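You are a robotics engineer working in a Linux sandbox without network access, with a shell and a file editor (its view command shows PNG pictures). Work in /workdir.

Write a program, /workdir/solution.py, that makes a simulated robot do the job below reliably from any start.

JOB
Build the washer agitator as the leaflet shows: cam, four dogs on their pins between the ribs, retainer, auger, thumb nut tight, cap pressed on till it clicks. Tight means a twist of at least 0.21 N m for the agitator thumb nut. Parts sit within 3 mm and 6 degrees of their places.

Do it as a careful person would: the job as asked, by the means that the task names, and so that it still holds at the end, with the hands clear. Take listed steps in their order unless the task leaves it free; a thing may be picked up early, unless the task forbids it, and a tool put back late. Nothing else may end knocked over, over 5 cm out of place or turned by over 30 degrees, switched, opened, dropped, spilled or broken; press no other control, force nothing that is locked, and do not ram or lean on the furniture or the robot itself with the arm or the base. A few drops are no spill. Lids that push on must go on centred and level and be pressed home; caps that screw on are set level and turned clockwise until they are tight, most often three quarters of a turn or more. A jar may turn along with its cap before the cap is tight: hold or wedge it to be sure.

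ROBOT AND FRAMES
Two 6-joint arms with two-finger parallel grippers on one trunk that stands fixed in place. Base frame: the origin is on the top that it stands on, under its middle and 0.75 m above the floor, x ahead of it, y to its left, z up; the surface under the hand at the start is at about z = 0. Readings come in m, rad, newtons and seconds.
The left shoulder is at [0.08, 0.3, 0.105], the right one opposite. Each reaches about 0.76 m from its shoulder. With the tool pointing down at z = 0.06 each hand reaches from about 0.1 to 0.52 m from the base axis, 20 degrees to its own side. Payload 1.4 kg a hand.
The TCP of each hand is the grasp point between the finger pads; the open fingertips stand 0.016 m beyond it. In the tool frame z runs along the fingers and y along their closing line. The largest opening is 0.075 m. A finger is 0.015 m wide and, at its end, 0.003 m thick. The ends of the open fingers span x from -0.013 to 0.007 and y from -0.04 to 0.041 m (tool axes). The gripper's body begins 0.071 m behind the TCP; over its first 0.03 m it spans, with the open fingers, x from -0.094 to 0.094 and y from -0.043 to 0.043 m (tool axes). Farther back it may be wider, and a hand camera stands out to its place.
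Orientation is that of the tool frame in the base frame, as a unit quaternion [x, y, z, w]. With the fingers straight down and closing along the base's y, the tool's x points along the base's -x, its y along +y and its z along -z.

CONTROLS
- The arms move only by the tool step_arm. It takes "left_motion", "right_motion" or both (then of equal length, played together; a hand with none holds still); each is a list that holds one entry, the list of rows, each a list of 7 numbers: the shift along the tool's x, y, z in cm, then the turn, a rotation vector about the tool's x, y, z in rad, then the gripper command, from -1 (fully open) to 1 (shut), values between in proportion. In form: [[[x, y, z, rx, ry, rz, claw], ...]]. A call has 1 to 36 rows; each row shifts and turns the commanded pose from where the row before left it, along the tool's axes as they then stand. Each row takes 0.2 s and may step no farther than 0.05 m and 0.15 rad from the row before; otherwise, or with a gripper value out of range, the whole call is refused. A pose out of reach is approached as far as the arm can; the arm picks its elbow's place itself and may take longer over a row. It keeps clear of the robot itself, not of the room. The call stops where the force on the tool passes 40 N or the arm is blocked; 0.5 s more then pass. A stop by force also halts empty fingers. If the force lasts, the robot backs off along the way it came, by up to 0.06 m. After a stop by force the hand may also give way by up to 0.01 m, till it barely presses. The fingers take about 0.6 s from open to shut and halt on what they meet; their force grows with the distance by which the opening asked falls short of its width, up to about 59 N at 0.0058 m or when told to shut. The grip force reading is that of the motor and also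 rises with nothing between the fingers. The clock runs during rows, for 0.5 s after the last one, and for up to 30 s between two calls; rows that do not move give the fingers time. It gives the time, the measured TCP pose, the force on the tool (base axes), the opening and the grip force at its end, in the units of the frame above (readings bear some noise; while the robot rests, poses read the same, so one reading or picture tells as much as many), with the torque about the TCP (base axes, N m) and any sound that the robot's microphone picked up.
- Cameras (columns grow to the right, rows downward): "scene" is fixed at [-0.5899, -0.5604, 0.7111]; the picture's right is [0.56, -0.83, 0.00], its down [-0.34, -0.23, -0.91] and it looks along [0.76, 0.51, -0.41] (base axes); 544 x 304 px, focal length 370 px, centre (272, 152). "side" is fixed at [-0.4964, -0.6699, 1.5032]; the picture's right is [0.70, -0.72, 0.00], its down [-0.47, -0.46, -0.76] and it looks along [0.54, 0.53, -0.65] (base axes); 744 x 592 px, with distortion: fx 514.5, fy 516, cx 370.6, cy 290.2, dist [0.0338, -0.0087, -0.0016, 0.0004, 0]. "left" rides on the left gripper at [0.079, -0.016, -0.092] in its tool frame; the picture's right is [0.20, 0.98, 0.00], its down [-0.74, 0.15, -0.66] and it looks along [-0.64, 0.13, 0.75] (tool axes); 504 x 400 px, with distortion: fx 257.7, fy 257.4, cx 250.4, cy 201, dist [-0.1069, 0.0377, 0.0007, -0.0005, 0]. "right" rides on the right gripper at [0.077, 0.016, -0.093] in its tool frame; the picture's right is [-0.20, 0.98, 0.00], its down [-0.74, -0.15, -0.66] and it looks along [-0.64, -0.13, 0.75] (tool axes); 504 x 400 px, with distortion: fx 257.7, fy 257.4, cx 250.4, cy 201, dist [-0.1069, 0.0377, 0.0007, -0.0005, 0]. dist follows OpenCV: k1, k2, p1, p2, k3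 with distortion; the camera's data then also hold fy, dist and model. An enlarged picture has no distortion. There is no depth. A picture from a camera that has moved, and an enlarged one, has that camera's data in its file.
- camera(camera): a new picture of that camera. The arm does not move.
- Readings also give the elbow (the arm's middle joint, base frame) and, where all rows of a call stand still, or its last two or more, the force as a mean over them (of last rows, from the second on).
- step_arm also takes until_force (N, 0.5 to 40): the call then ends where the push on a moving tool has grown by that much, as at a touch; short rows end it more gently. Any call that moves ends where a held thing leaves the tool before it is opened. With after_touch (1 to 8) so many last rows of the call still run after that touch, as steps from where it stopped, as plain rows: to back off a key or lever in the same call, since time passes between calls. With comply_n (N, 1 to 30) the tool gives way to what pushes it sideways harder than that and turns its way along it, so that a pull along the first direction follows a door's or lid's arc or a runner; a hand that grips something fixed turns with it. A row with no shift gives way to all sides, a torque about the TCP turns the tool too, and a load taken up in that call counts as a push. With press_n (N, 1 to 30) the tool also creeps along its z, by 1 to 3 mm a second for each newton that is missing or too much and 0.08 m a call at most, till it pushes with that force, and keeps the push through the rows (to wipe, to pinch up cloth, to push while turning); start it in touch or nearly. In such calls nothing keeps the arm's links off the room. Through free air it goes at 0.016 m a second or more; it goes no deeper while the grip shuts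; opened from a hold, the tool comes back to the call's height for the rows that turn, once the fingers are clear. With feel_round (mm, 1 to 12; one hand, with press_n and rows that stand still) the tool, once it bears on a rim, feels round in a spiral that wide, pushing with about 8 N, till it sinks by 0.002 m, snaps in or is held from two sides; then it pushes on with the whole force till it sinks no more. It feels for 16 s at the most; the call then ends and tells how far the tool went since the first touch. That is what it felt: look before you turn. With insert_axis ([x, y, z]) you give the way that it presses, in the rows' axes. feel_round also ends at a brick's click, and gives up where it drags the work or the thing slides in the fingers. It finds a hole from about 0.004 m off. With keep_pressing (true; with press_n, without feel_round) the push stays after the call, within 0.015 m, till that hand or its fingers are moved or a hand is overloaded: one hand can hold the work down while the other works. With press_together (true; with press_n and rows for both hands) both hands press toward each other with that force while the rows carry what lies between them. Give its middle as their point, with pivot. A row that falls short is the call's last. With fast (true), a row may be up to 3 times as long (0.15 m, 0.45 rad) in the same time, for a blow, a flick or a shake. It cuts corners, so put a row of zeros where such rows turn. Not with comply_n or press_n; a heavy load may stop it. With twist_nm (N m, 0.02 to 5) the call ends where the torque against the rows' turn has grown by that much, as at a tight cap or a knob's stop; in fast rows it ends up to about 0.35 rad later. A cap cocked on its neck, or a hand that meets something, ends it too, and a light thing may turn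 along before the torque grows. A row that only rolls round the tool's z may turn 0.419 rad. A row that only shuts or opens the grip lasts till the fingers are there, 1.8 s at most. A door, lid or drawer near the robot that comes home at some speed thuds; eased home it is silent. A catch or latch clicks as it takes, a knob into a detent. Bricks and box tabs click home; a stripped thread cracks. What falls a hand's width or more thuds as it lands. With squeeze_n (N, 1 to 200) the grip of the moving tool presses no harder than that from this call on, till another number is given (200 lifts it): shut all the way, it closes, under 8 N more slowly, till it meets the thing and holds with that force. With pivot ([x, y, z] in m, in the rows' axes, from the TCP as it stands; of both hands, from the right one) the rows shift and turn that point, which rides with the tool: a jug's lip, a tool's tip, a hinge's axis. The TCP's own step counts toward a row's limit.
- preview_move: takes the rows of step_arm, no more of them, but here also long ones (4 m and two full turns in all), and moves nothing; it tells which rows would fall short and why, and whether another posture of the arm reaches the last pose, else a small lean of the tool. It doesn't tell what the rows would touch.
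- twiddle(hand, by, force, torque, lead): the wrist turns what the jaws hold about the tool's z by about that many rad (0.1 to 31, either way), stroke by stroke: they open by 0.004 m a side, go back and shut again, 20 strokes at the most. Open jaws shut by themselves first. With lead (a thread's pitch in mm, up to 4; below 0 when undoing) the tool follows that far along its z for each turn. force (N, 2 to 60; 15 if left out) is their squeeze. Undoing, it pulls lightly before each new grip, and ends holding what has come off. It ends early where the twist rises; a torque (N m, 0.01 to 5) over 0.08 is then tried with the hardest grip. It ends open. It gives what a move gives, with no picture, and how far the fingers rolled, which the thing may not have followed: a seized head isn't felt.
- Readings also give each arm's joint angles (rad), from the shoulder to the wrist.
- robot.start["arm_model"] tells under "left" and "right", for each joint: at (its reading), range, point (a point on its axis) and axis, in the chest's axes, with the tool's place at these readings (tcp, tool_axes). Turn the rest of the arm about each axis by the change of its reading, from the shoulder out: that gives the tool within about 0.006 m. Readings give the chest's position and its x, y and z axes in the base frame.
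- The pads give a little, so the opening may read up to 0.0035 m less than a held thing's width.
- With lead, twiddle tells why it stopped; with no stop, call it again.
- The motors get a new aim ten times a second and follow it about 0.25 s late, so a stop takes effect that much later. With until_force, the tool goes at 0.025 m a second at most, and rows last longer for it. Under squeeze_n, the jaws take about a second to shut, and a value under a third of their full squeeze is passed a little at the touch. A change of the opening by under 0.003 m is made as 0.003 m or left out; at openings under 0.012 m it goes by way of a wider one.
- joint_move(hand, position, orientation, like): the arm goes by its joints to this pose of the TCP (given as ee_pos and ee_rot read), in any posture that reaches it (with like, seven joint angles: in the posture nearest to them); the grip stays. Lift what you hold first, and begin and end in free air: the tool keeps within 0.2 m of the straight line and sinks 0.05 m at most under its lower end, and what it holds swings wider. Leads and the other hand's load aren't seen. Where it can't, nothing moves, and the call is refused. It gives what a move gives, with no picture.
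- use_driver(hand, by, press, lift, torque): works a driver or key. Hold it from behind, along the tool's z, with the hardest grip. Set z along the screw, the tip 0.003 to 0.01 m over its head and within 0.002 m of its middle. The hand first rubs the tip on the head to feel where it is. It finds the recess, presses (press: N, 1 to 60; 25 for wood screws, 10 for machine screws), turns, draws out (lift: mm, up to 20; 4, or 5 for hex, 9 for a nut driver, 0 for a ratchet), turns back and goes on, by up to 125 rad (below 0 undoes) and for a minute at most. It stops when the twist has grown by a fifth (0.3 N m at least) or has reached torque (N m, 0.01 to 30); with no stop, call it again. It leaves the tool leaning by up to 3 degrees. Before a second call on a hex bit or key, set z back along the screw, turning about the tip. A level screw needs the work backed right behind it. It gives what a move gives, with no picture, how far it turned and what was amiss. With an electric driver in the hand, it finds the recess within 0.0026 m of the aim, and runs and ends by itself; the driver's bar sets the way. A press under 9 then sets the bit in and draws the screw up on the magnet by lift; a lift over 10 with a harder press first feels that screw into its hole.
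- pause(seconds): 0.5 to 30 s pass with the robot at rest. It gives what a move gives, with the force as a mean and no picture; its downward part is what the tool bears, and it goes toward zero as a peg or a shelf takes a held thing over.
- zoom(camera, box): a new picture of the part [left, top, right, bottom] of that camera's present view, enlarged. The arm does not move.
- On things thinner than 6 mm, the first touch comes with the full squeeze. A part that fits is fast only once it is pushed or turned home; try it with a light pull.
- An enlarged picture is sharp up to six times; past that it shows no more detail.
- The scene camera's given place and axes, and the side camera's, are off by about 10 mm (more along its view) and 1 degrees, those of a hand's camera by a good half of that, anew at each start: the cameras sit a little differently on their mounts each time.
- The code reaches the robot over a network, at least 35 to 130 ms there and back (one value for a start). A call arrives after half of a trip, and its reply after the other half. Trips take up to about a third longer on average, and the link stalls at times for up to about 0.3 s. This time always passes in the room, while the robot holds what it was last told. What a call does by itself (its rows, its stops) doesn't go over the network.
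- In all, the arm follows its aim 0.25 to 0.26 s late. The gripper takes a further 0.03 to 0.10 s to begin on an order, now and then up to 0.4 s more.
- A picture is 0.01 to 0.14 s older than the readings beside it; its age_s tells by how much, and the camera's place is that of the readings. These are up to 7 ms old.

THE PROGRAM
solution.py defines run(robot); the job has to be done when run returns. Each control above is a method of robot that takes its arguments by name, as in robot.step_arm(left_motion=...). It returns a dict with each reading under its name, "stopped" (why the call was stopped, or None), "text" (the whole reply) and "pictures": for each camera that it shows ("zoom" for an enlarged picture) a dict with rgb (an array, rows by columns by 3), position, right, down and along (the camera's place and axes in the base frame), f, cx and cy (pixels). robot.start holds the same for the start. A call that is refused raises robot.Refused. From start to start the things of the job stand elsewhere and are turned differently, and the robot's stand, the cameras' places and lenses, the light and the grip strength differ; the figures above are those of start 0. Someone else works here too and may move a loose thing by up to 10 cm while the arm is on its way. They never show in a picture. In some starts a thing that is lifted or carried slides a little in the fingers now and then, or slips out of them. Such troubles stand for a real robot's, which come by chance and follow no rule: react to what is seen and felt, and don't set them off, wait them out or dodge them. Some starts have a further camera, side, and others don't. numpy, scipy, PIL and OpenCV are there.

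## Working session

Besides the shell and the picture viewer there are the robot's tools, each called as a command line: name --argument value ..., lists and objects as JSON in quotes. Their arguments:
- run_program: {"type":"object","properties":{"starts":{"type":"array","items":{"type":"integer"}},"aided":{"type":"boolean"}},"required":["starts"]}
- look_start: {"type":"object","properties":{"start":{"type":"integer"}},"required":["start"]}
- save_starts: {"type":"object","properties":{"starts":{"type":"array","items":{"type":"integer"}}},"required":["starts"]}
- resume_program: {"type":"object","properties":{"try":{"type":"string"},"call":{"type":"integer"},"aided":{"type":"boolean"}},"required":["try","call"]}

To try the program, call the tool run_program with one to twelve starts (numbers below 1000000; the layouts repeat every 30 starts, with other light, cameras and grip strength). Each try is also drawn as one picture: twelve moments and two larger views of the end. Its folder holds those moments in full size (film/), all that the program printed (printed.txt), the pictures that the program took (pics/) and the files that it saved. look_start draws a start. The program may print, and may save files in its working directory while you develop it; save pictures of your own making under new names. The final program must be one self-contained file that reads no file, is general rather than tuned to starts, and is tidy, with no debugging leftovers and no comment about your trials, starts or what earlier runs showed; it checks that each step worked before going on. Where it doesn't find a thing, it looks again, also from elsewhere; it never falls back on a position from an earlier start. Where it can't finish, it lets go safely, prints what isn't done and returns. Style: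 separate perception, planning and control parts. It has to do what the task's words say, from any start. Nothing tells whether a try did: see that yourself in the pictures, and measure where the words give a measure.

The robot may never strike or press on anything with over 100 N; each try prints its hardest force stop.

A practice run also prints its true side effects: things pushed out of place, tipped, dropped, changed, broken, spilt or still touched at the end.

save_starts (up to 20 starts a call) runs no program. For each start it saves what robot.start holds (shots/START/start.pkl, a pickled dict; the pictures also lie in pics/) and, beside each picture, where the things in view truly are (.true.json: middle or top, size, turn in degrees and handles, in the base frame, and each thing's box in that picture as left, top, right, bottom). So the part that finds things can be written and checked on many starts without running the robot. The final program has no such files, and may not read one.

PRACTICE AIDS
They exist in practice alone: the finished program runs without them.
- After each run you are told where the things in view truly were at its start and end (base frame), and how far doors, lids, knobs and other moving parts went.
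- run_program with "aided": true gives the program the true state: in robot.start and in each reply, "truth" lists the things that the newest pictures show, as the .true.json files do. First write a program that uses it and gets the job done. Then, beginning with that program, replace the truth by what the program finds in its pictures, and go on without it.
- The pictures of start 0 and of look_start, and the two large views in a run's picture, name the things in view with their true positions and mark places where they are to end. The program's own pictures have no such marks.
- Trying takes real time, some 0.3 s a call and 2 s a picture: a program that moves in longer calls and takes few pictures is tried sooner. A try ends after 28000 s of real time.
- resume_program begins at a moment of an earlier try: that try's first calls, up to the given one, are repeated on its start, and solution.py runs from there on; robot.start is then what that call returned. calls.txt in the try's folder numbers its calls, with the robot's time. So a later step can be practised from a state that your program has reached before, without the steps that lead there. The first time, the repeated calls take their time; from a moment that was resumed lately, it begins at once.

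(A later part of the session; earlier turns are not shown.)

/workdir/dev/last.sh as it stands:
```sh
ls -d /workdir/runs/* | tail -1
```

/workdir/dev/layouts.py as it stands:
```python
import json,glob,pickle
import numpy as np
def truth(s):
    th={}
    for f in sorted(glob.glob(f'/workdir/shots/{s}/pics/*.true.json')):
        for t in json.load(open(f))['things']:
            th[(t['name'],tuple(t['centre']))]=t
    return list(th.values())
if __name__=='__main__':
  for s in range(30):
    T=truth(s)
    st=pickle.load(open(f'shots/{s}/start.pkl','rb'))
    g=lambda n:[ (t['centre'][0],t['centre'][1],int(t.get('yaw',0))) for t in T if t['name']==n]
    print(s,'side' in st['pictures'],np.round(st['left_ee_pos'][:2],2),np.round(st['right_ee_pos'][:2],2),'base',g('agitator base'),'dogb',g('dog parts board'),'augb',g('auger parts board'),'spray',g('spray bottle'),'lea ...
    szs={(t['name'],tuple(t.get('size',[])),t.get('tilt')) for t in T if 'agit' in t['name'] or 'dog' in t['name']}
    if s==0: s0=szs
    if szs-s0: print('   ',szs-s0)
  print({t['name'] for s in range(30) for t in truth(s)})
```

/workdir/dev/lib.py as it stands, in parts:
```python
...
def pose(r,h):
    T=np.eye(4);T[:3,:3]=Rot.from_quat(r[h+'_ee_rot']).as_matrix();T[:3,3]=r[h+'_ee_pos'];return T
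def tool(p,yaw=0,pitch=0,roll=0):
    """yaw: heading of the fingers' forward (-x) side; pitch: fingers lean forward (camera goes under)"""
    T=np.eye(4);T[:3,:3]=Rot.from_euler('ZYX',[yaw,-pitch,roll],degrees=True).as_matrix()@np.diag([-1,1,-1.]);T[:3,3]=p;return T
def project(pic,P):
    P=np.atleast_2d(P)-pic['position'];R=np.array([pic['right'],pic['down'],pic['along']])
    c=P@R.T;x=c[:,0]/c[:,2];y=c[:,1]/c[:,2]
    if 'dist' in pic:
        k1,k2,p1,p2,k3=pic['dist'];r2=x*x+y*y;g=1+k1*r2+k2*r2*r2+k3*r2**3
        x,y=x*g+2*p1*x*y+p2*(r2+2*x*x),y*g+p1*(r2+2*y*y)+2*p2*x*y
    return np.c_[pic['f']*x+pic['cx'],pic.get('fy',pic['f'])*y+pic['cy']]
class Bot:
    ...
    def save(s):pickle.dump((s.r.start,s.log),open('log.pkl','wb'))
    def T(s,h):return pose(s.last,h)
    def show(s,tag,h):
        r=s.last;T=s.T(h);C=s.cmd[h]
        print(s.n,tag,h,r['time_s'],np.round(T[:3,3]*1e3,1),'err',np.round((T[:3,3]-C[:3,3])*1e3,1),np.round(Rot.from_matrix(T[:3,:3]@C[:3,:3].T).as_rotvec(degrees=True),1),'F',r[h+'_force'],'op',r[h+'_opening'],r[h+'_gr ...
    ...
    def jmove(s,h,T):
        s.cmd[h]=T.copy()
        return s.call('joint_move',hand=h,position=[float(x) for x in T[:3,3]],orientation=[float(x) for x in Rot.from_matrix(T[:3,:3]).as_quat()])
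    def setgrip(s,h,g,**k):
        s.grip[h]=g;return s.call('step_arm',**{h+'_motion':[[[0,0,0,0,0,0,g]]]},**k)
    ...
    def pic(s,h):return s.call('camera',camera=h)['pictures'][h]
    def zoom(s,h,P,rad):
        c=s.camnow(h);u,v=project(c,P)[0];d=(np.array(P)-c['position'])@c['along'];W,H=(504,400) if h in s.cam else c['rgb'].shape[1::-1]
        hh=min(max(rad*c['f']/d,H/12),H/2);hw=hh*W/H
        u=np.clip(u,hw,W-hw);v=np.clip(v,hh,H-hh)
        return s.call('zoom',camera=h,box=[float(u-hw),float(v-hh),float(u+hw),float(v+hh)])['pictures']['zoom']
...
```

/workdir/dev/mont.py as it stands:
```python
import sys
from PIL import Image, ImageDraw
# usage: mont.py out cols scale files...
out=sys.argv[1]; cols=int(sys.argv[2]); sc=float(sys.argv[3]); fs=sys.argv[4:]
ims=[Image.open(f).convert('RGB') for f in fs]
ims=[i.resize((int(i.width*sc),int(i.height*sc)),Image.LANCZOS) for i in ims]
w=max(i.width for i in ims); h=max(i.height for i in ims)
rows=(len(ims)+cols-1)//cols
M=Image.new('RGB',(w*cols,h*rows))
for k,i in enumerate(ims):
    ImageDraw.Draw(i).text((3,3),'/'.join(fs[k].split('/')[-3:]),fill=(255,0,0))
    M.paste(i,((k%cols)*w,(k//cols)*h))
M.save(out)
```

View /workdir/tmp/a.png

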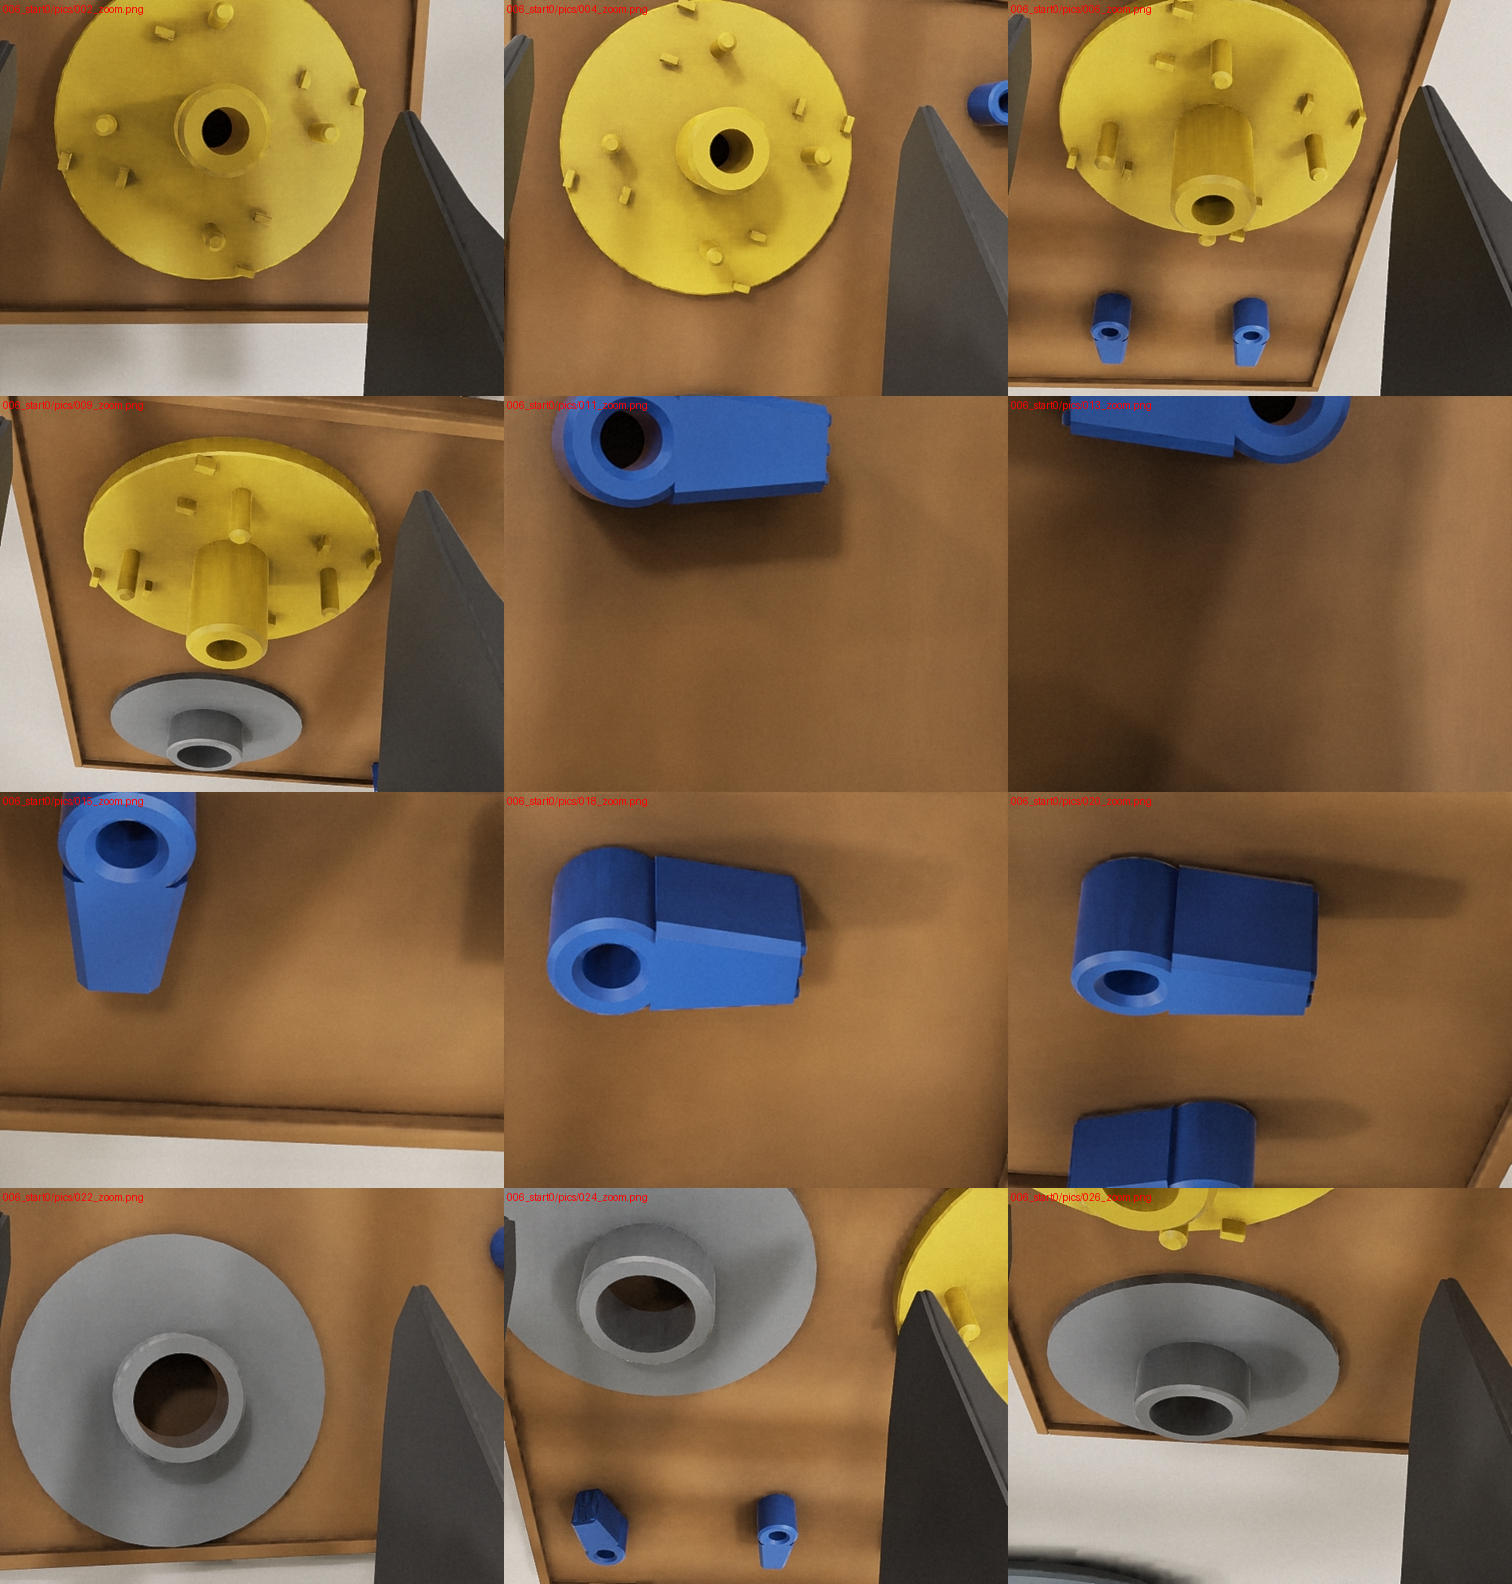

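View /workdir/tmp/b.png

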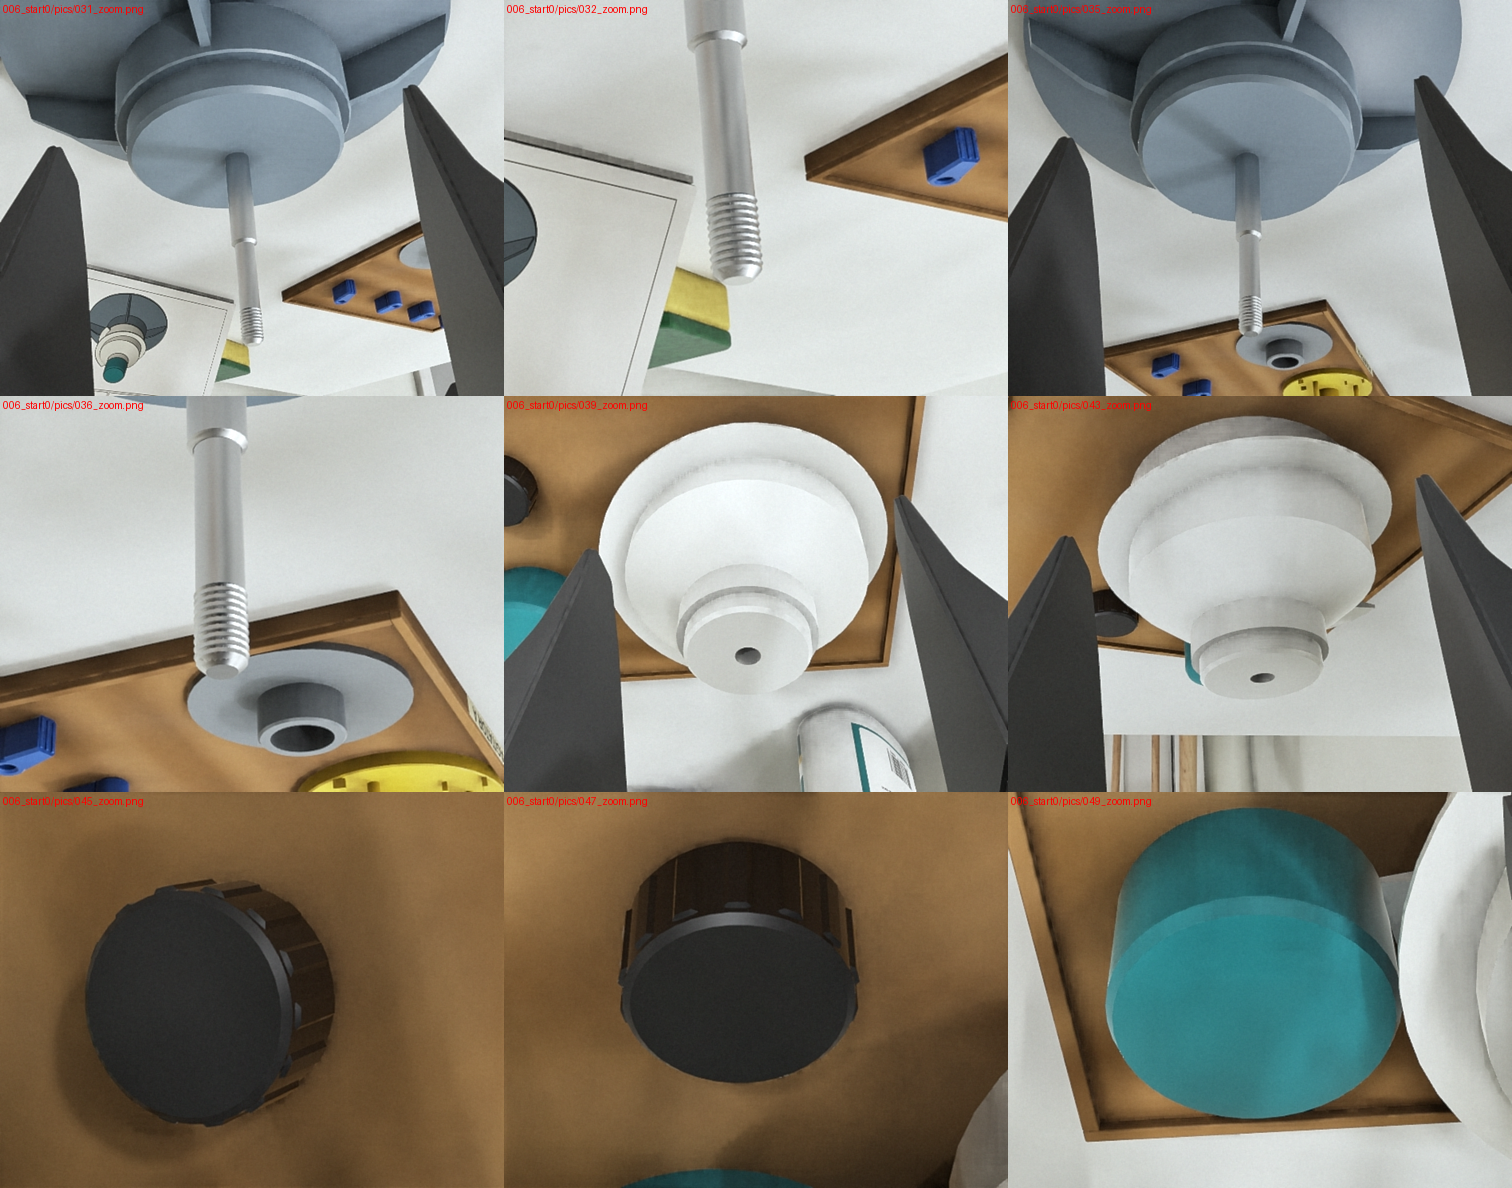

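```bash
cd /workdir; cat > solution.py <<'E'
import sys; sys.path.insert(0,'/workdir/dev')
from lib import *
def run(robot):
    b=Bot(robot)
    def go(h,T):
        try: b.jmove(h,T)
        except robot.Refused as e: print('refused',T[:3,3]);return False
        return True
    P=np.array([0.30,0.2,0.17])
    go('right',tool([0.33,-0.3,0.2],0,30))
    go('right',tool([0.33,-0.03,0.2],90,49));b.show('r','right')
    for yaw,g in [(0,-1),(0,0.6),(90,0.6),(-90,0.6),(-90,-1)]:
        go('left',tool([0.30,0.2,0.13],yaw,0));b.setgrip('left',g);b.show('l','left')
        b.zoom('right',P+[0,0,0.02],0.10)
        if yaw==0: b.pic('left')
    b.setgrip('left',1);b.pic('left');b.zoom('left',b.T('left')[:3,3]+[0,0,-.01],0.02)
    b.save()
E
```

```text
(no output)
```

run_program --starts '[0]'

```text
start 0: the program ran to its end; ended at 14 s after 22 calls; force stops 0; side effects: none; picture: runs/007_start0/film.png
truly, at the start (base frame, m): agitator base middle [0.231, -0.101, 0.076], turned 102.0 degrees; agitator cam middle [0.269, 0.341, 0.026], turned -83.0 degrees; agitator dog middle [0.362, 0.372, 0.015], turned 7.0 degrees; agitator dog middle [0.369, 0.321, 0.015], turned 7.0 degrees; agitator dog middle [0.375, 0.269, 0.015], turned 7.0 degrees; agitator dog middle [0.382, 0.207, 0.015], turned -155.0 degrees; dog retainer middle [0.283, 0.225, 0.017], turned -83.0 degrees; agitator auger middle [0.341, -0.356, 0.05], turned -100.0 degrees; agitator thumb nut middle [0.294, -0.453, 0.016], turned 180.0 degrees; agitator cap middle [0.364, -0.474, 0.024], turned -100.0 degrees; dog parts board middle [0.32, 0.288, 0.006], turned -83.0 degrees; spray bottle middle [0.544, -0.332, 0.135], turned 21.0 degrees; spray bottle trigger middle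 [0.51, -0.345, 0.225], turned to -0.0 degrees (shut 0.0, open 20.0); auger parts board middle [0.334, -0.395, 0.006], turned -100.0 degrees; dish sponge middle [0.619, 0.249, 0.016]; carrot top middle [0.605, -0.475, 0.012], turned -154.0 degrees
truly, at the end (base frame, m): agitator base middle [0.231, -0.101, 0.076], turned 102.0 degrees; agitator cam middle [0.269, 0.341, 0.026], turned -83.0 degrees; agitator dog middle [0.362, 0.372, 0.015], turned 7.0 degrees; agitator dog middle [0.369, 0.321, 0.015], turned 7.0 degrees; agitator dog middle [0.375, 0.269, 0.015], turned 7.0 degrees; agitator dog middle [0.382, 0.207, 0.015], turned -155.0 degrees; dog retainer middle [0.283, 0.225, 0.017], turned -83.0 degrees; agitator auger middle [0.341, -0.356, 0.05], turned -100.0 degrees; agitator thumb nut middle [0.294, -0.453, 0.016], turned 180.0 degrees; agitator cap middle [0.364, -0.474, 0.024], turned -100.0 degrees; dog parts board middle [0.32, 0.288, 0.006], turned -83.0 degrees; washing machine agitator leaflet middle [0.588, -0.043, 0.133], turned -86.0 degrees; dish sponge middle [0.619, 0.249, 0.016]; spray bottle trigger middle [0.51, -0.345, 0.225], turned to -0.0 degrees (shut 0.0, open 20.0); spray bottle middle [0.544, -0.332, 0.135], turned 21.0 degrees; auger parts board middle [0.334, -0.395, 0.006], turned -100.0 degrees
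truly, parts that move: spray bottle trigger turns from 0 (shut) to 20 (open) degrees: -0 at the start, -0 to -0 on the way, -0 at the end
2 r right 2.4 [328.  -32.9 199.2] err [-2.  -2.9 -0.8] [-0.5  0.1 -0.4] F [0.3, -1.3, -0.2] op 0.075 0.0 
4 l left 4.1 [302.7 198.8 130.5] err [ 2.7 -1.2  0.5] [-0.5  0.1 -0.1] F [2.4, 0.4, 1.8] op 0.075 0.0 
8 l left 6.2 [301.2 199.6 129.6] err [ 1.2 -0.4 -0.4] [-0.1  0.2 -0.2] F [1.5, 0.1, 0.8] op 0.0147 0.1 
12 l left 8.3 [301.6 197.8 130.3] err [ 1.6 -2.2  0.3] [-0.1 -0.2 -0.6] F [2.3, -1.0, 1.0] op 0.0147 0.0 
15 l left 10.8 [298.2 201.7 129.9] err [-1.8  1.7 -0.1] [-0.   0.2  0.6] F [-1.7, 2.0, -1.5] op 0.0147 0.0 
18 l left 12.8 [298.6 201.7 129.9] err [-1.4  1.7 -0.1] [-0.1  0.2  0.3] F [-0.2, 1.2, -0.4] op 0.0745 0.0
```

```bash
cd /workdir; d=$(sh dev/last.sh); fs=($d/pics/0*.png); python3 dev/mont.py tmp/a.png 3 1.1 ${fs[@]:4:12}
```

```text
(no output)
```

View /workdir/tmp/a.png

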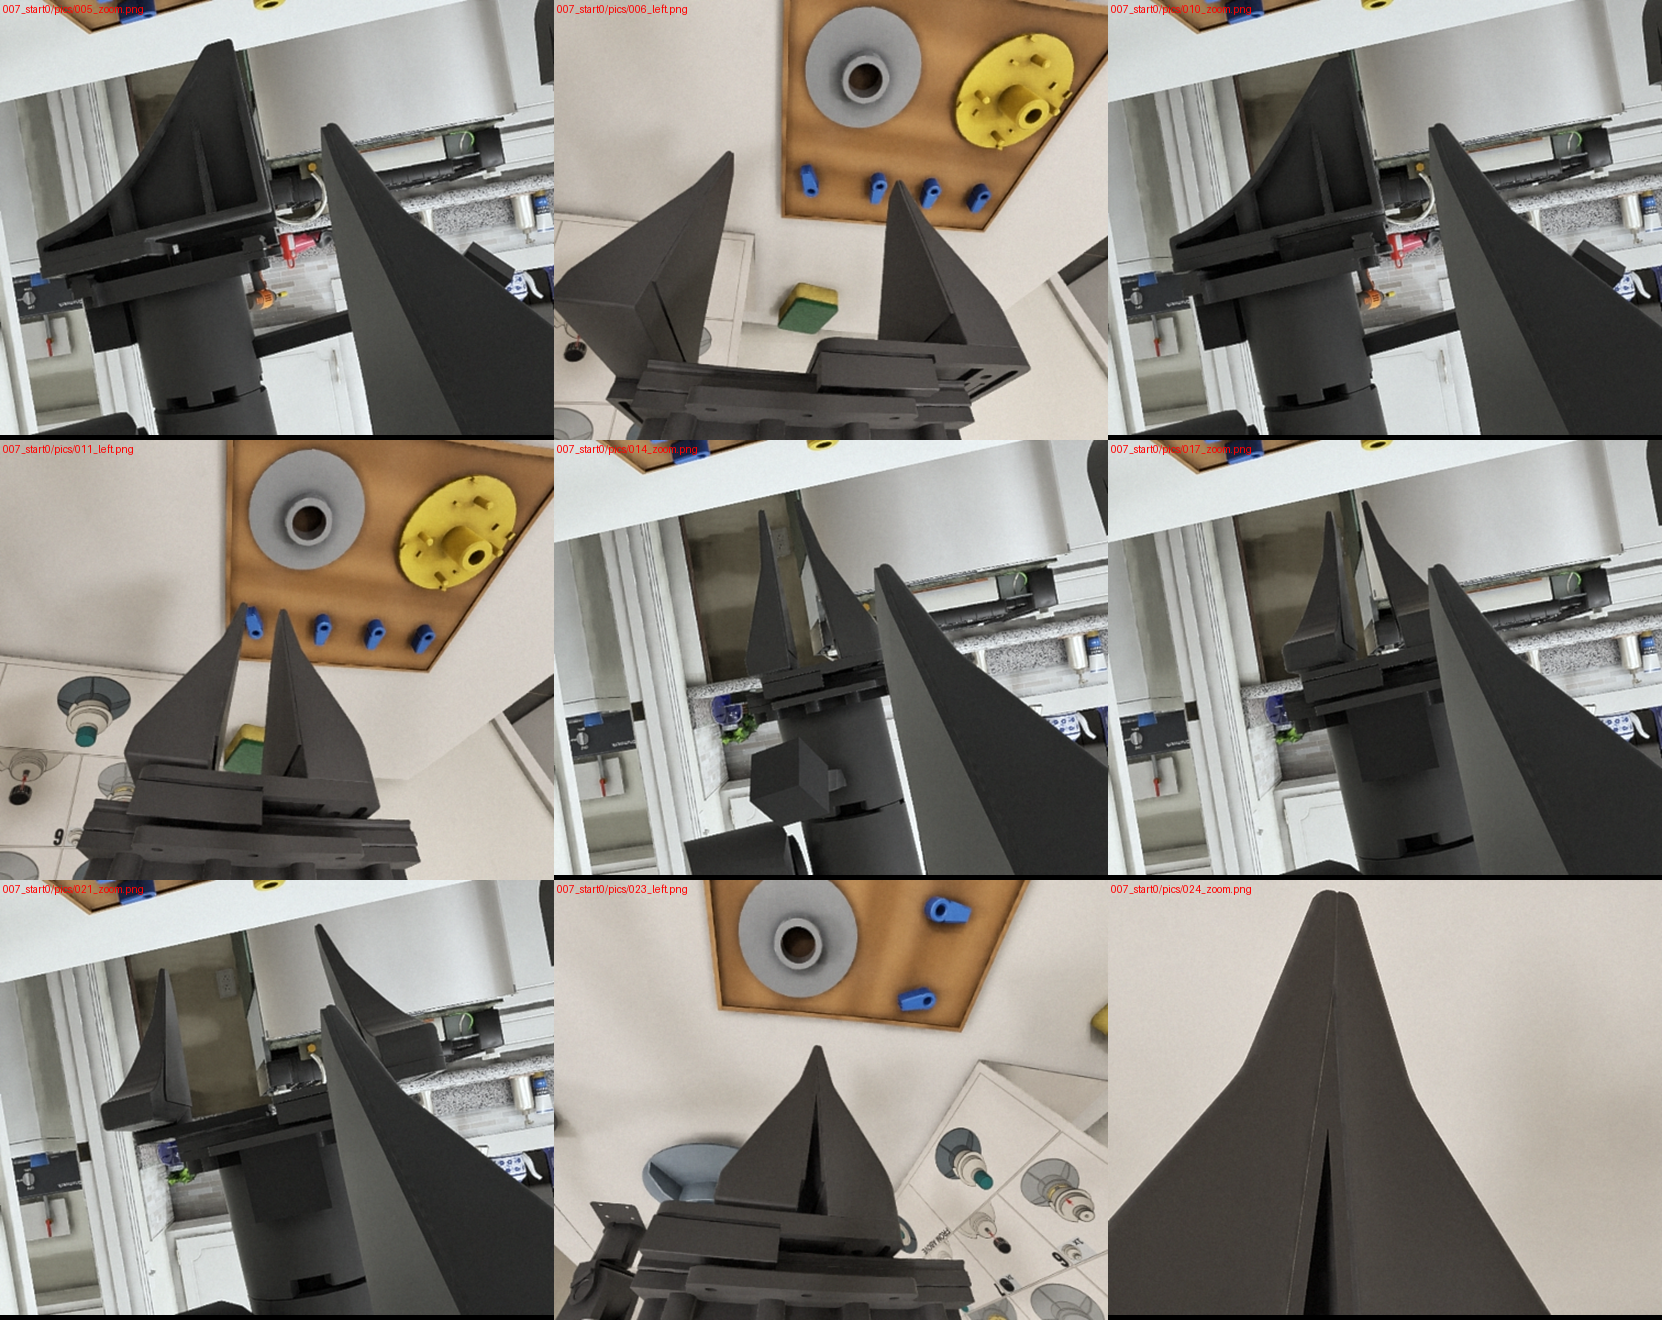

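```bash
cd /workdir; cat > dev/rect.py <<'E'
import sys; sys.path.insert(0,'/workdir/dev')
from lib import *
def loadlog(d):
    start,log=pickle.load(open(d+'/log.pkl','rb'));return start,log
def rectify(pic,O,U,V,ur,vr,res=0.00025,grid=0.01):
    us=np.arange(ur[0],ur[1],res);vs=np.arange(vr[0],vr[1],res);uu,vv=np.meshgrid(us,vs)
    P=O+uu[...,None]*U+vv[...,None]*V;px=project(pic,P.reshape(-1,3)).reshape(*uu.shape,2).astype(np.float32)
    im=cv2.remap(pic['rgb'],px[...,0]-.5,px[...,1]-.5,cv2.INTER_CUBIC)
    return im,us,vs
def drawgrid(im,us,vs,grid=0.01,col=(255,0,0)):
    res=us[1]-us[0];o=im.copy()
    for g in np.arange(np.ceil(us[0]/grid),us[-1]/grid):
        x=int(round((g*grid-us[0])/res));cv2.line(o,(x,0),(x,len(vs)),col,1)
    for g in np.arange(np.ceil(vs[0]/grid),vs[-1]/grid):
        y=int(round((g*grid-vs[0])/res));cv2.line(o,(0,y),(len(us),y),col,1)
    im=(im*0.7+o*0.3).astype(np.uint8)
    for g in np.arange(np.ceil(us[0]/grid),us[-1]/grid):cv2.putText(im,'%d'%round(g*grid*1e3),(int((g*grid-us[0])/res)-8,10),0,.35,(255,255,0))
    for g in np.arange(np.ceil(vs[0]/grid),vs[-1]/grid):cv2.putText(im,'%d'%round(g*grid*1e3),(0,int((g*grid-vs[0])/res)+4),0,.35,(255,255,0))
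    return im
E
cat > tmp/t.py <<'E'
import sys; sys.path.insert(0,'/workdir/dev')
from rect import *
start,log=loadlog('runs/007_start0')
Z=[(r) for n,k,r,c in log if n=='zoom']
print(Z[0].keys())
L=None;out=[];i=0
for n,k,r,c in log:
    if 'left_ee_pos' in r:L=r
    if n=='zoom':
        T=pose(L,'left');p=dict(r['pictures']['zoom']);p['rgb']=(255*(p['rgb']/255.)**.6).astype(np.uint8)
        if i==1: out.append(drawgrid(*rectify(p,T[:3,3]-0.0075*T[:3,1],T[:3,0],T[:3,2],(-.12,.06),(-.14,.03))))
        if i in(2,3): out.append(drawgrid(*rectify(p,T[:3,3]+(0.005 if i==2 else -0.04)*T[:3,0],T[:3,1],T[:3,2],(-.07,.07),(-.14,.03))))
        i+=1
cv2.imwrite('tmp/a.png',np.hstack(out)[...,::-1])
E
python3 tmp/t.py
```

```text
dict_keys(['stopped', 'text', '2.58 times; it has an f, cx and cy of its own', 'pictures'])
```

View /workdir/tmp/a.png

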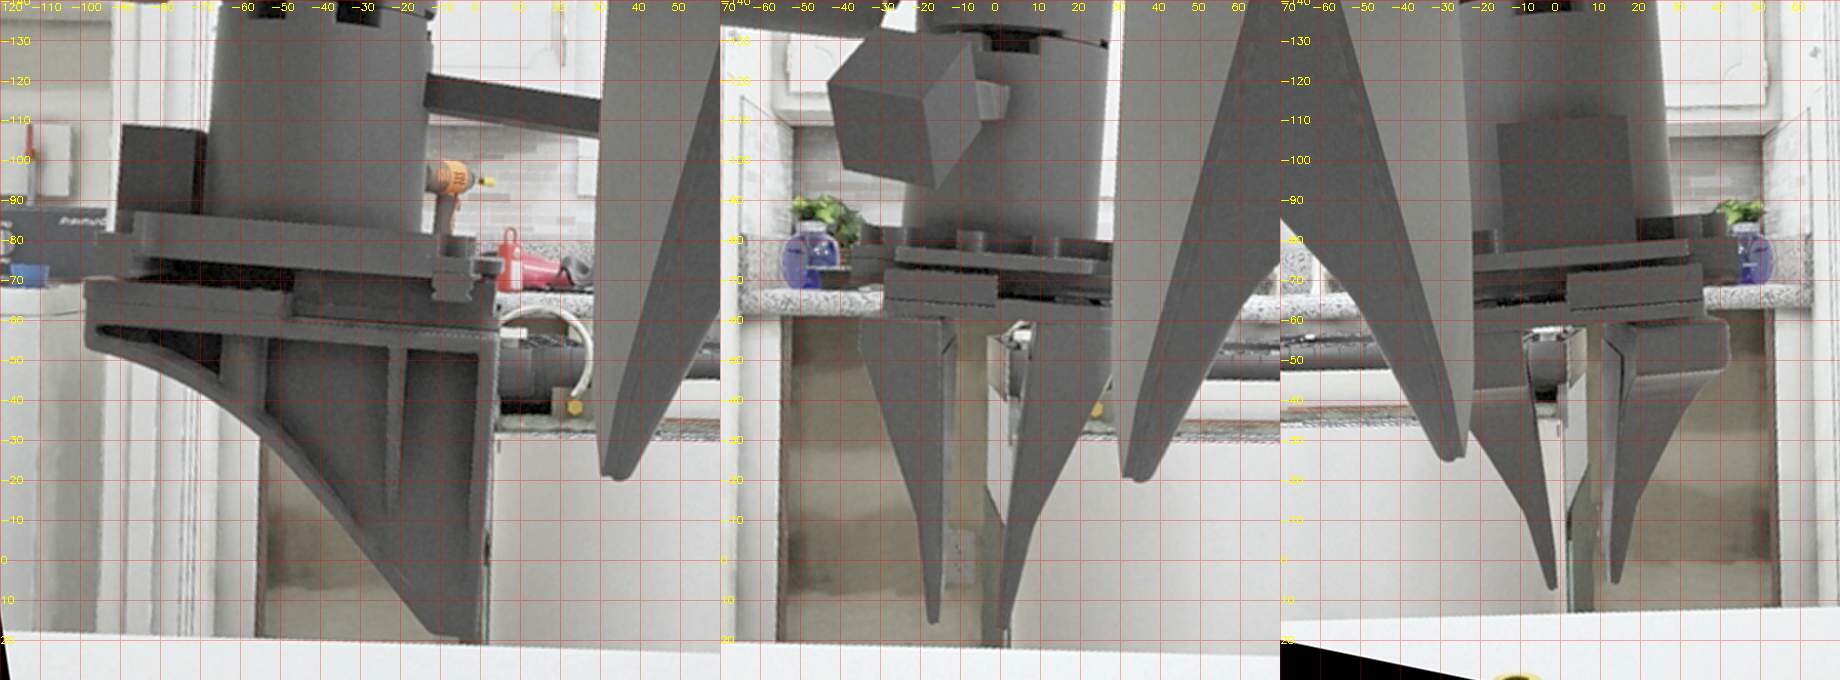

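```bash
cd /workdir
cat > dev/fit.py <<'E'
import numpy as np, cv2
from scipy.spatial.transform import Rotation as Rot
MM=1e-3
def inv(T):
    I=np.eye(4);I[:3,:3]=T[:3,:3].T;I[:3,3]=-T[:3,:3].T@T[:3,3];return I
def apply(T,P):return np.asarray(P)@T[:3,:3].T+T[:3,3]
def frame(p=(0,0,0),rv=(0,0,0)):
    T=np.eye(4);T[:3,:3]=Rot.from_rotvec(rv).as_matrix();T[:3,3]=p;return T
def unit(v):return v/np.maximum(np.linalg.norm(v,axis=-1,keepdims=True),1e-12)

class Lathe:
    def __init__(s,profile,centre=(0,0),skip=()):
        s.profile=np.array(profile,float)*MM;s.centre=np.array([*centre,0.])*MM;s.skip=skip
        s.res=0.1*MM;s.z0=s.profile[:,1].min()
        px=(s.profile-[0,s.z0])/s.res
        s.map=np.zeros((int(px[:,1].max())+3,int(px[:,0].max())+3),np.uint8)
        cv2.fillPoly(s.map,[np.round(px+[0,1]).astype(np.int32)],1)
        s.map=cv2.erode(s.map,np.ones((3,3),np.uint8))
    def inside(s,P):
        Q=P-s.centre
        i=np.clip(np.round((Q[...,2]-s.z0)/s.res)+1,0,s.map.shape[0]-1).astype(int)
        j=np.clip(np.round(np.hypot(Q[...,0],Q[...,1])/s.res),0,s.map.shape[1]-1).astype(int)
        return s.map[i,j]>0
    def edges(s,eye,gap):
        P=[];D=[];K=[];e=eye-s.centre
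        for k,(r,z) in enumerate(s.profile):
            if r>0 and k not in s.skip:
                a=np.linspace(0,2*np.pi,max(12,int(2*np.pi*r/gap)),endpoint=False)
                P.append(np.c_[r*np.cos(a),r*np.sin(a),np.full(len(a),z)]);D.append(np.c_[-np.sin(a),np.cos(a),0*a]);K+=[k]*len(a)
        for k,((r0,z0),(r1,z1)) in enumerate(zip(s.profile[:-1],s.profile[1:])):
            if z1-z0<1.5*MM or min(r0,r1)<=0:continue
            c=(r0+(r1-r0)*(e[2]-z0)/(z1-z0))/max(np.hypot(e[0],e[1]),1e-9)
            if abs(c)>=1:continue
            for sg in(-1,1):
                a=np.arctan2(e[1],e[0])+sg*np.arccos(c);u=np.array([np.cos(a),np.sin(a)])
                p,d=segment(np.r_[r0*u,z0],np.r_[r1*u,z1],gap);P.append(p);D.append(d);K+=[100+k]*len(p)
        return np.vstack(P)+s.centre,np.vstack(D),np.array(K)
def segment(a,b,gap):
    n=max(1,int(np.linalg.norm(b-a)/gap));t=(np.arange(n)+.5)[:,None]/n
    return a+t*(b-a),np.tile(unit(b-a),(n,1))
class Block:
    """convex solid between two counter-clockwise polygons (same corner count)"""
    def __init__(s,low,high,skip=()):
        s.low=np.array(low,float)*MM;s.high=np.array(high,float)*MM;s.skip=skip
        from scipy.spatial import ConvexHull
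        s.planes=np.unique(np.round(ConvexHull(np.vstack([s.low,s.high])).equations,7),axis=0)
    def inside(s,P):return np.all(P@s.planes[:,:3].T+s.planes[:,3]<-0.1*MM,axis=-1)
    def edges(s,eye,gap):
        P=[];D=[];K=[];n=len(s.low)
        for i in range(n):
            for k,(a,b) in enumerate([(s.low[i],s.low[(i+1)%n]),(s.high[i],s.high[(i+1)%n]),(s.low[i],s.high[i])]):
                if k*n+i in s.skip or np.linalg.norm(a-b)<1.2*MM:continue
                p,d=segment(a,b,gap);P.append(p);D.append(d);K+=[k*n+i]*len(p)
        return np.vstack(P),np.vstack(D),np.array(K)
class Shape:
    def __init__(s,solids):s.solids=solids
    def inside(s,P):
        m=np.zeros(P.shape[:-1],bool)
        for b in s.solids:m|=b.inside(P)
        return m
    def edges(s,eye,gap):
        E=[b.edges(eye,gap) for b in s.solids]
        P=np.vstack([e[0] for e in E]);D=np.vstack([e[1] for e in E]);K=np.concatenate([e[2]+1000*i for i,e in enumerate(E)])
        return P,D,K
STEPS=np.r_[0.3,0.6,1,1.5,np.arange(2,20,1),np.arange(20,120,2)]*MM
def hidden(shape,P,eye):
    return shape.inside(P[:,None]+unit(eye-P)[:,None]*STEPS[:,None]).any(1)

class View:
    def __init__(s,pic):
        rgb=pic['rgb'];s.f=pic['f'];s.c=np.array([pic['cx'],pic['cy']])-.5
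        if 'dist' in pic:
            K=np.array([[pic['f'],0,s.c[0]],[0,pic['fy'],s.c[1]],[0,0,1]]);N=K.copy();N[1,1]=s.f
            rgb=cv2.undistort(rgb,K,np.array(pic['dist']),None,N)
        s.rgb=rgb;s.lab=cv2.cvtColor(rgb.astype(np.float32)/255,cv2.COLOR_RGB2Lab)
        s.size=np.array(rgb.shape[1::-1])
        s.T=np.eye(4);s.T[:3,:3]=Rot.from_matrix(np.array([pic['right'],pic['down'],pic['along']]).T).as_matrix();s.T[:3,3]=pic['position']
    def px(s,C):return s.f*C[...,:2]/C[...,2:]+s.c
    def ray(s,uv):
        uv=np.asarray(uv,float);return np.concatenate([(uv-s.c)/s.f,np.ones(uv.shape[:-1]+(1,))],-1)
    def profiles(s,uv,n,reach,blur=1.0):
        t=np.arange(-reach-3,reach+4.);tan=n[:,::-1]*[1,-1];acc=0
        for o in(-1.5,0,1.5):
            q=(uv[:,None]+t[:,None]*n[:,None]+o*tan[:,None]).astype(np.float32)
            acc=acc+cv2.remap(s.lab,q[...,0],q[...,1],cv2.INTER_LINEAR,borderMode=cv2.BORDER_REPLICATE)/3
        from scipy.ndimage import gaussian_filter1d
        return np.linalg.norm(gaussian_filter1d(acc,blur,axis=1,order=1),axis=2)[:,2:-2]
def samples(view,shape,T,others=(),gap_px=5):
    """visible edge samples of a shape at pose T (camera frame)"""
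    eye=inv(T)[:3,3];gap=gap_px*np.linalg.norm(eye)/view.f
    P,D,K=shape.edges(eye,gap);C=apply(T,P);uv=view.px(C)
    ok=(C[:,2]>0.02)&np.all((uv>3)&(uv<view.size-4),1);P,D,K=P[ok],D[ok],K[ok]
    ok=~hidden(shape,P,eye);P,D,K=P[ok],D[ok],K[ok]
    for sh,To in others:
        ok=~hidden(sh,apply(inv(To)@T,P),inv(To)[:3,3]);P,D,K=P[ok],D[ok],K[ok]
    return P,D,K
def normals(view,T,P,D):
    C=apply(T,P);uv=view.px(C);t=unit(view.px(apply(T,P+1e-4*D))-uv);return C,uv,t[:,::-1]*[1,-1]
def match(view,uv,n,sig):
    reach=int(np.ceil(2.5*sig+1));g=view.profiles(uv,n,reach,blur=max(0.8,sig/6))
    a,b,c=g[:,:-2],g[:,1:-1],g[:,2:];peak=(b>a)&(b>=c)
    off=np.arange(-reach,reach+1)+np.where(peak,0.5*(a-c)/np.minimum(a-2*b+c,-1e-6),0)
    st=b*b/(b*b+1.5**2)*peak
    sc=st*np.exp(-0.5*(off/sig)**2);j=sc.argmax(1);i=np.arange(len(uv))
    return off[i,j],st[i,j]
def jac(view,T,C,n):
    """pixel shift along n per (translation in camera axes, rotation about the origin of T in camera axes)"""
    g=view.f/C[:,2:]*np.c_[n,-(n*C[:,:2]).sum(1)/C[:,2]]
    return np.c_[g,np.cross(C-T[:3,3],g)]
def bump(T,x):
    U=T.copy();U[:3,:3]=Rot.from_rotvec(x[3:]).as_matrix()@T[:3,:3];U[:3,3]+=x[:3];return U
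def diff(T,T0):return np.r_[T[:3,3]-T0[:3,3],Rot.from_matrix(T[:3,:3]@T0[:3,:3].T).as_rotvec()]
def refine(view,shape,T,sigs=(8,6,4,3,2,1.5,1,1),others=(),sd=(.01,.1)):
    T0=T.copy();W=np.diag([sd[0]**-2]*3+[sd[1]**-2]*3)
    for sig in sigs:
        P,D,K=samples(view,shape,T,others)
        C,uv,n=normals(view,T,P,D);off,st=match(view,uv,n,sig);J=jac(view,T,C,n);x=np.zeros(6);d0=diff(T,T0)
        for it in range(4):
            r=off-J@x;w=st/(1+(r/(0.5*sig))**2)**2/(sig*sig)/3
            x=np.linalg.solve(J.T@(w[:,None]*J)+W,J.T@(w*off)-W@d0)
        T=bump(T,x)
    return T,dict(r=off-J@x,st=st,K=K,H=J.T@(w[:,None]*J),uv=uv,n=n,score=float(np.mean(st*(np.abs(off-J@x)<1.2))))
def slide(view,shape,T,span=40,scales=(1,),others=()):
    """best image shift and scale by oriented edge correlation"""
    from scipy.signal import fftconvolve
    lab=cv2.GaussianBlur(view.lab,(0,0),1.5);gx=cv2.Sobel(lab,-1,1,0)/8;gy=cv2.Sobel(lab,-1,0,1)/8
    xx,yy,xy=(gx*gx).sum(2),(gy*gy).sum(2),(gx*gy).sum(2);m=xx+yy+1.0
    F=cv2.GaussianBlur(np.dstack([(xx-yy)/m,2*xy/m]),(0,0),1.0);F=cv2.copyMakeBorder(F,span,span,span,span,cv2.BORDER_CONSTANT)
    best=None
    for sc in scales:
        U=T.copy();U[:3,3]/=sc;P,D,K=samples(view,shape,U,others);C,uv,n=normals(view,U,P,D);S=0
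        for (u,v),(a,b) in zip(np.round(uv).astype(int),n):S=S+F[v:v+2*span+1,u:u+2*span+1]@np.float32([a*a-b*b,2*a*b])
        j,i=np.unravel_index(S.argmax(),S.shape);val=S.max()/len(uv)
        if best is None or val>best[0]:
            c=view.px(U[:3,3]);a=unit(view.ray(c));b=unit(view.ray(c+[i-span,j-span]));best=(val,frame(rv=np.cross(a,b))@U)
    return best[1],best[0]
def draw(view,items,scale=2):
    im=cv2.resize(view.rgb,None,fx=scale,fy=scale,interpolation=cv2.INTER_CUBIC)
    for shape,T,others in items:
        P,D,K=samples(view,shape,T,others);uv=view.px(apply(T,P))
        for u in (uv+.5)*scale-.5:cv2.circle(im,tuple(np.round(u*16).astype(int)),12,(255,0,0),-1,cv2.LINE_AA,4)
    return im
E
cat > dev/models.py <<'E'
from fit import *
def rot(p,a):
    p=np.array(p,float);c,s=np.cos(np.radians(a)),np.sin(np.radians(a));q=p.copy();q[...,0]=c*p[...,0]-s*p[...,1];q[...,1]=s*p[...,0]+c*p[...,1];return q
def prism(poly,z0,z1,skip=()):return Block([(*p,z0) for p in poly],[(*p,z1) for p in poly],skip)
def cam(R=43,t=4,rh=11,H=36,ch=1.5,ri=6,pr=28,rp=2.5,hp=18,cp=0.8,ang=57,d=14,g=7.8,l=2.2,w=1,hr=7,ribs=True):
    S=[Lathe([(ri,0),(R,0),(R,t),(rh,t),(rh,H-ch),(rh-ch,H),(ri,H)],skip=(0,))]
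    if ribs:
      for k in range(4):
        c=rot([pr,0],90*k);S.append(Lathe([(0,t),(rp,t),(rp,hp-cp),(rp-cp,hp),(0,hp)],c))
        for sg in(-1,1):
            S.append(prism(c+rot(np.array([(d-l,sg*g-w),(d+l,sg*g-w),(d+l,sg*g+w),(d-l,sg*g+w)]),90*k+ang),t,hr))
    return Shape(S)
def dog(R=7,H=14,ch=1,ri=3.1,ci=1,x0=5.3,w0=6.5,x1=19.3,w1=4.5):
    return Shape([Lathe([(ri,0),(R,0),(R,H-ch),(R-ch,H),(ri+ci,H),(ri,H-ci)],skip=(0,)),
      prism([(x0,-w0),(x1,-w1),(x1,w1),(x0,w0)],0,H-ch,skip=(3,5,7)),
      Block([(x0,-w0,H-ch),(x1,-w1,H-ch),(x1,w1,H-ch),(x0,w0,H-ch)],[(x0,-w0+ch,H),(x1,-w1+ch,H),(x1,w1-ch,H),(x0,w0-ch,H)],skip=(0,1,2,3,7,8,9,10,11))])
def retainer(R=41,t=3,rh=16,H=17,ch=1,ri=12):
    return Shape([Lathe([(ri,0),(R,0),(R,t),(rh,t),(rh,H-ch),(rh-ch,H),(ri,H)])])
def base(R=100,t=3,r1=50,z0=12,z1=46,r2=45,z2=60,ch=2,s1=5,zs=106,s2=4,H=151,ct=1.5,zt=138):
    return Shape([Lathe([(0,0),(R,0),(R,t),(r1,z0),(r1,z1),(r2,z1),(r2,z2-ch),(r2-ch,z2),(s1,z2),(s1,zs),(s2,zs+1),(s2,H-ct),(s2-ct,H),(0,H)])])
def auger(R=47,z1=52,r2=24,z2=66,z3=74,r3=21,H=84,ch=1.5,ri=4.75):
    return Shape([Lathe([(0,0),(R,0),(R,z1),(r2,z2),(r2,z3),(r3,z3),(r3,H-ch),(r3-ch,H),(ri,H),(ri,H-5),(0,H-5)],skip=(9,))])
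def nut(R=13.5,H=15,ch=1):return Shape([Lathe([(0,0),(R,0),(R,H-ch),(R-ch,H),(0,H)])])
def cap(R=26.5,H=31,ch=2):return Shape([Lathe([(0,0),(R,0),(R,H-ch),(R-ch,H),(0,H)])])
E
cat > tmp/t.py <<'E'
import sys; sys.path.insert(0,'/workdir/dev')
from models import *
import pickle
start,log=pickle.load(open('runs/006_start0/log.pkl','rb'))
V=[View(r['pictures']['zoom']) for n,k,r,c in log if n=='zoom']
out=[];Ts=[]
for i in range(4):
    v=V[i];T=inv(v.T)@frame([0.269,0.341,0.008],[0,0,np.radians(-83)]);m=cam(ribs=False)
    T,val=slide(v,m,T,90,np.arange(.9,1.11,.02));T,o=refine(v,m,T);print(val,o['score']);Ts.append(T)
    out.append(draw(v,[(cam(),T,())],1.6))
cv2.imwrite('tmp/a.png',np.vstack([np.hstack(out[:2]),np.hstack(out[2:])])[...,::-1])
E
time python3 tmp/t.py
```

```text
0.5246088 0.7810999155044556
0.627412 0.7924149632453918
0.59468675 0.7035019397735596
0.57642263 0.6564854383468628
real	0m1.973s
user	0m1.770s
sys	0m0.236s
```

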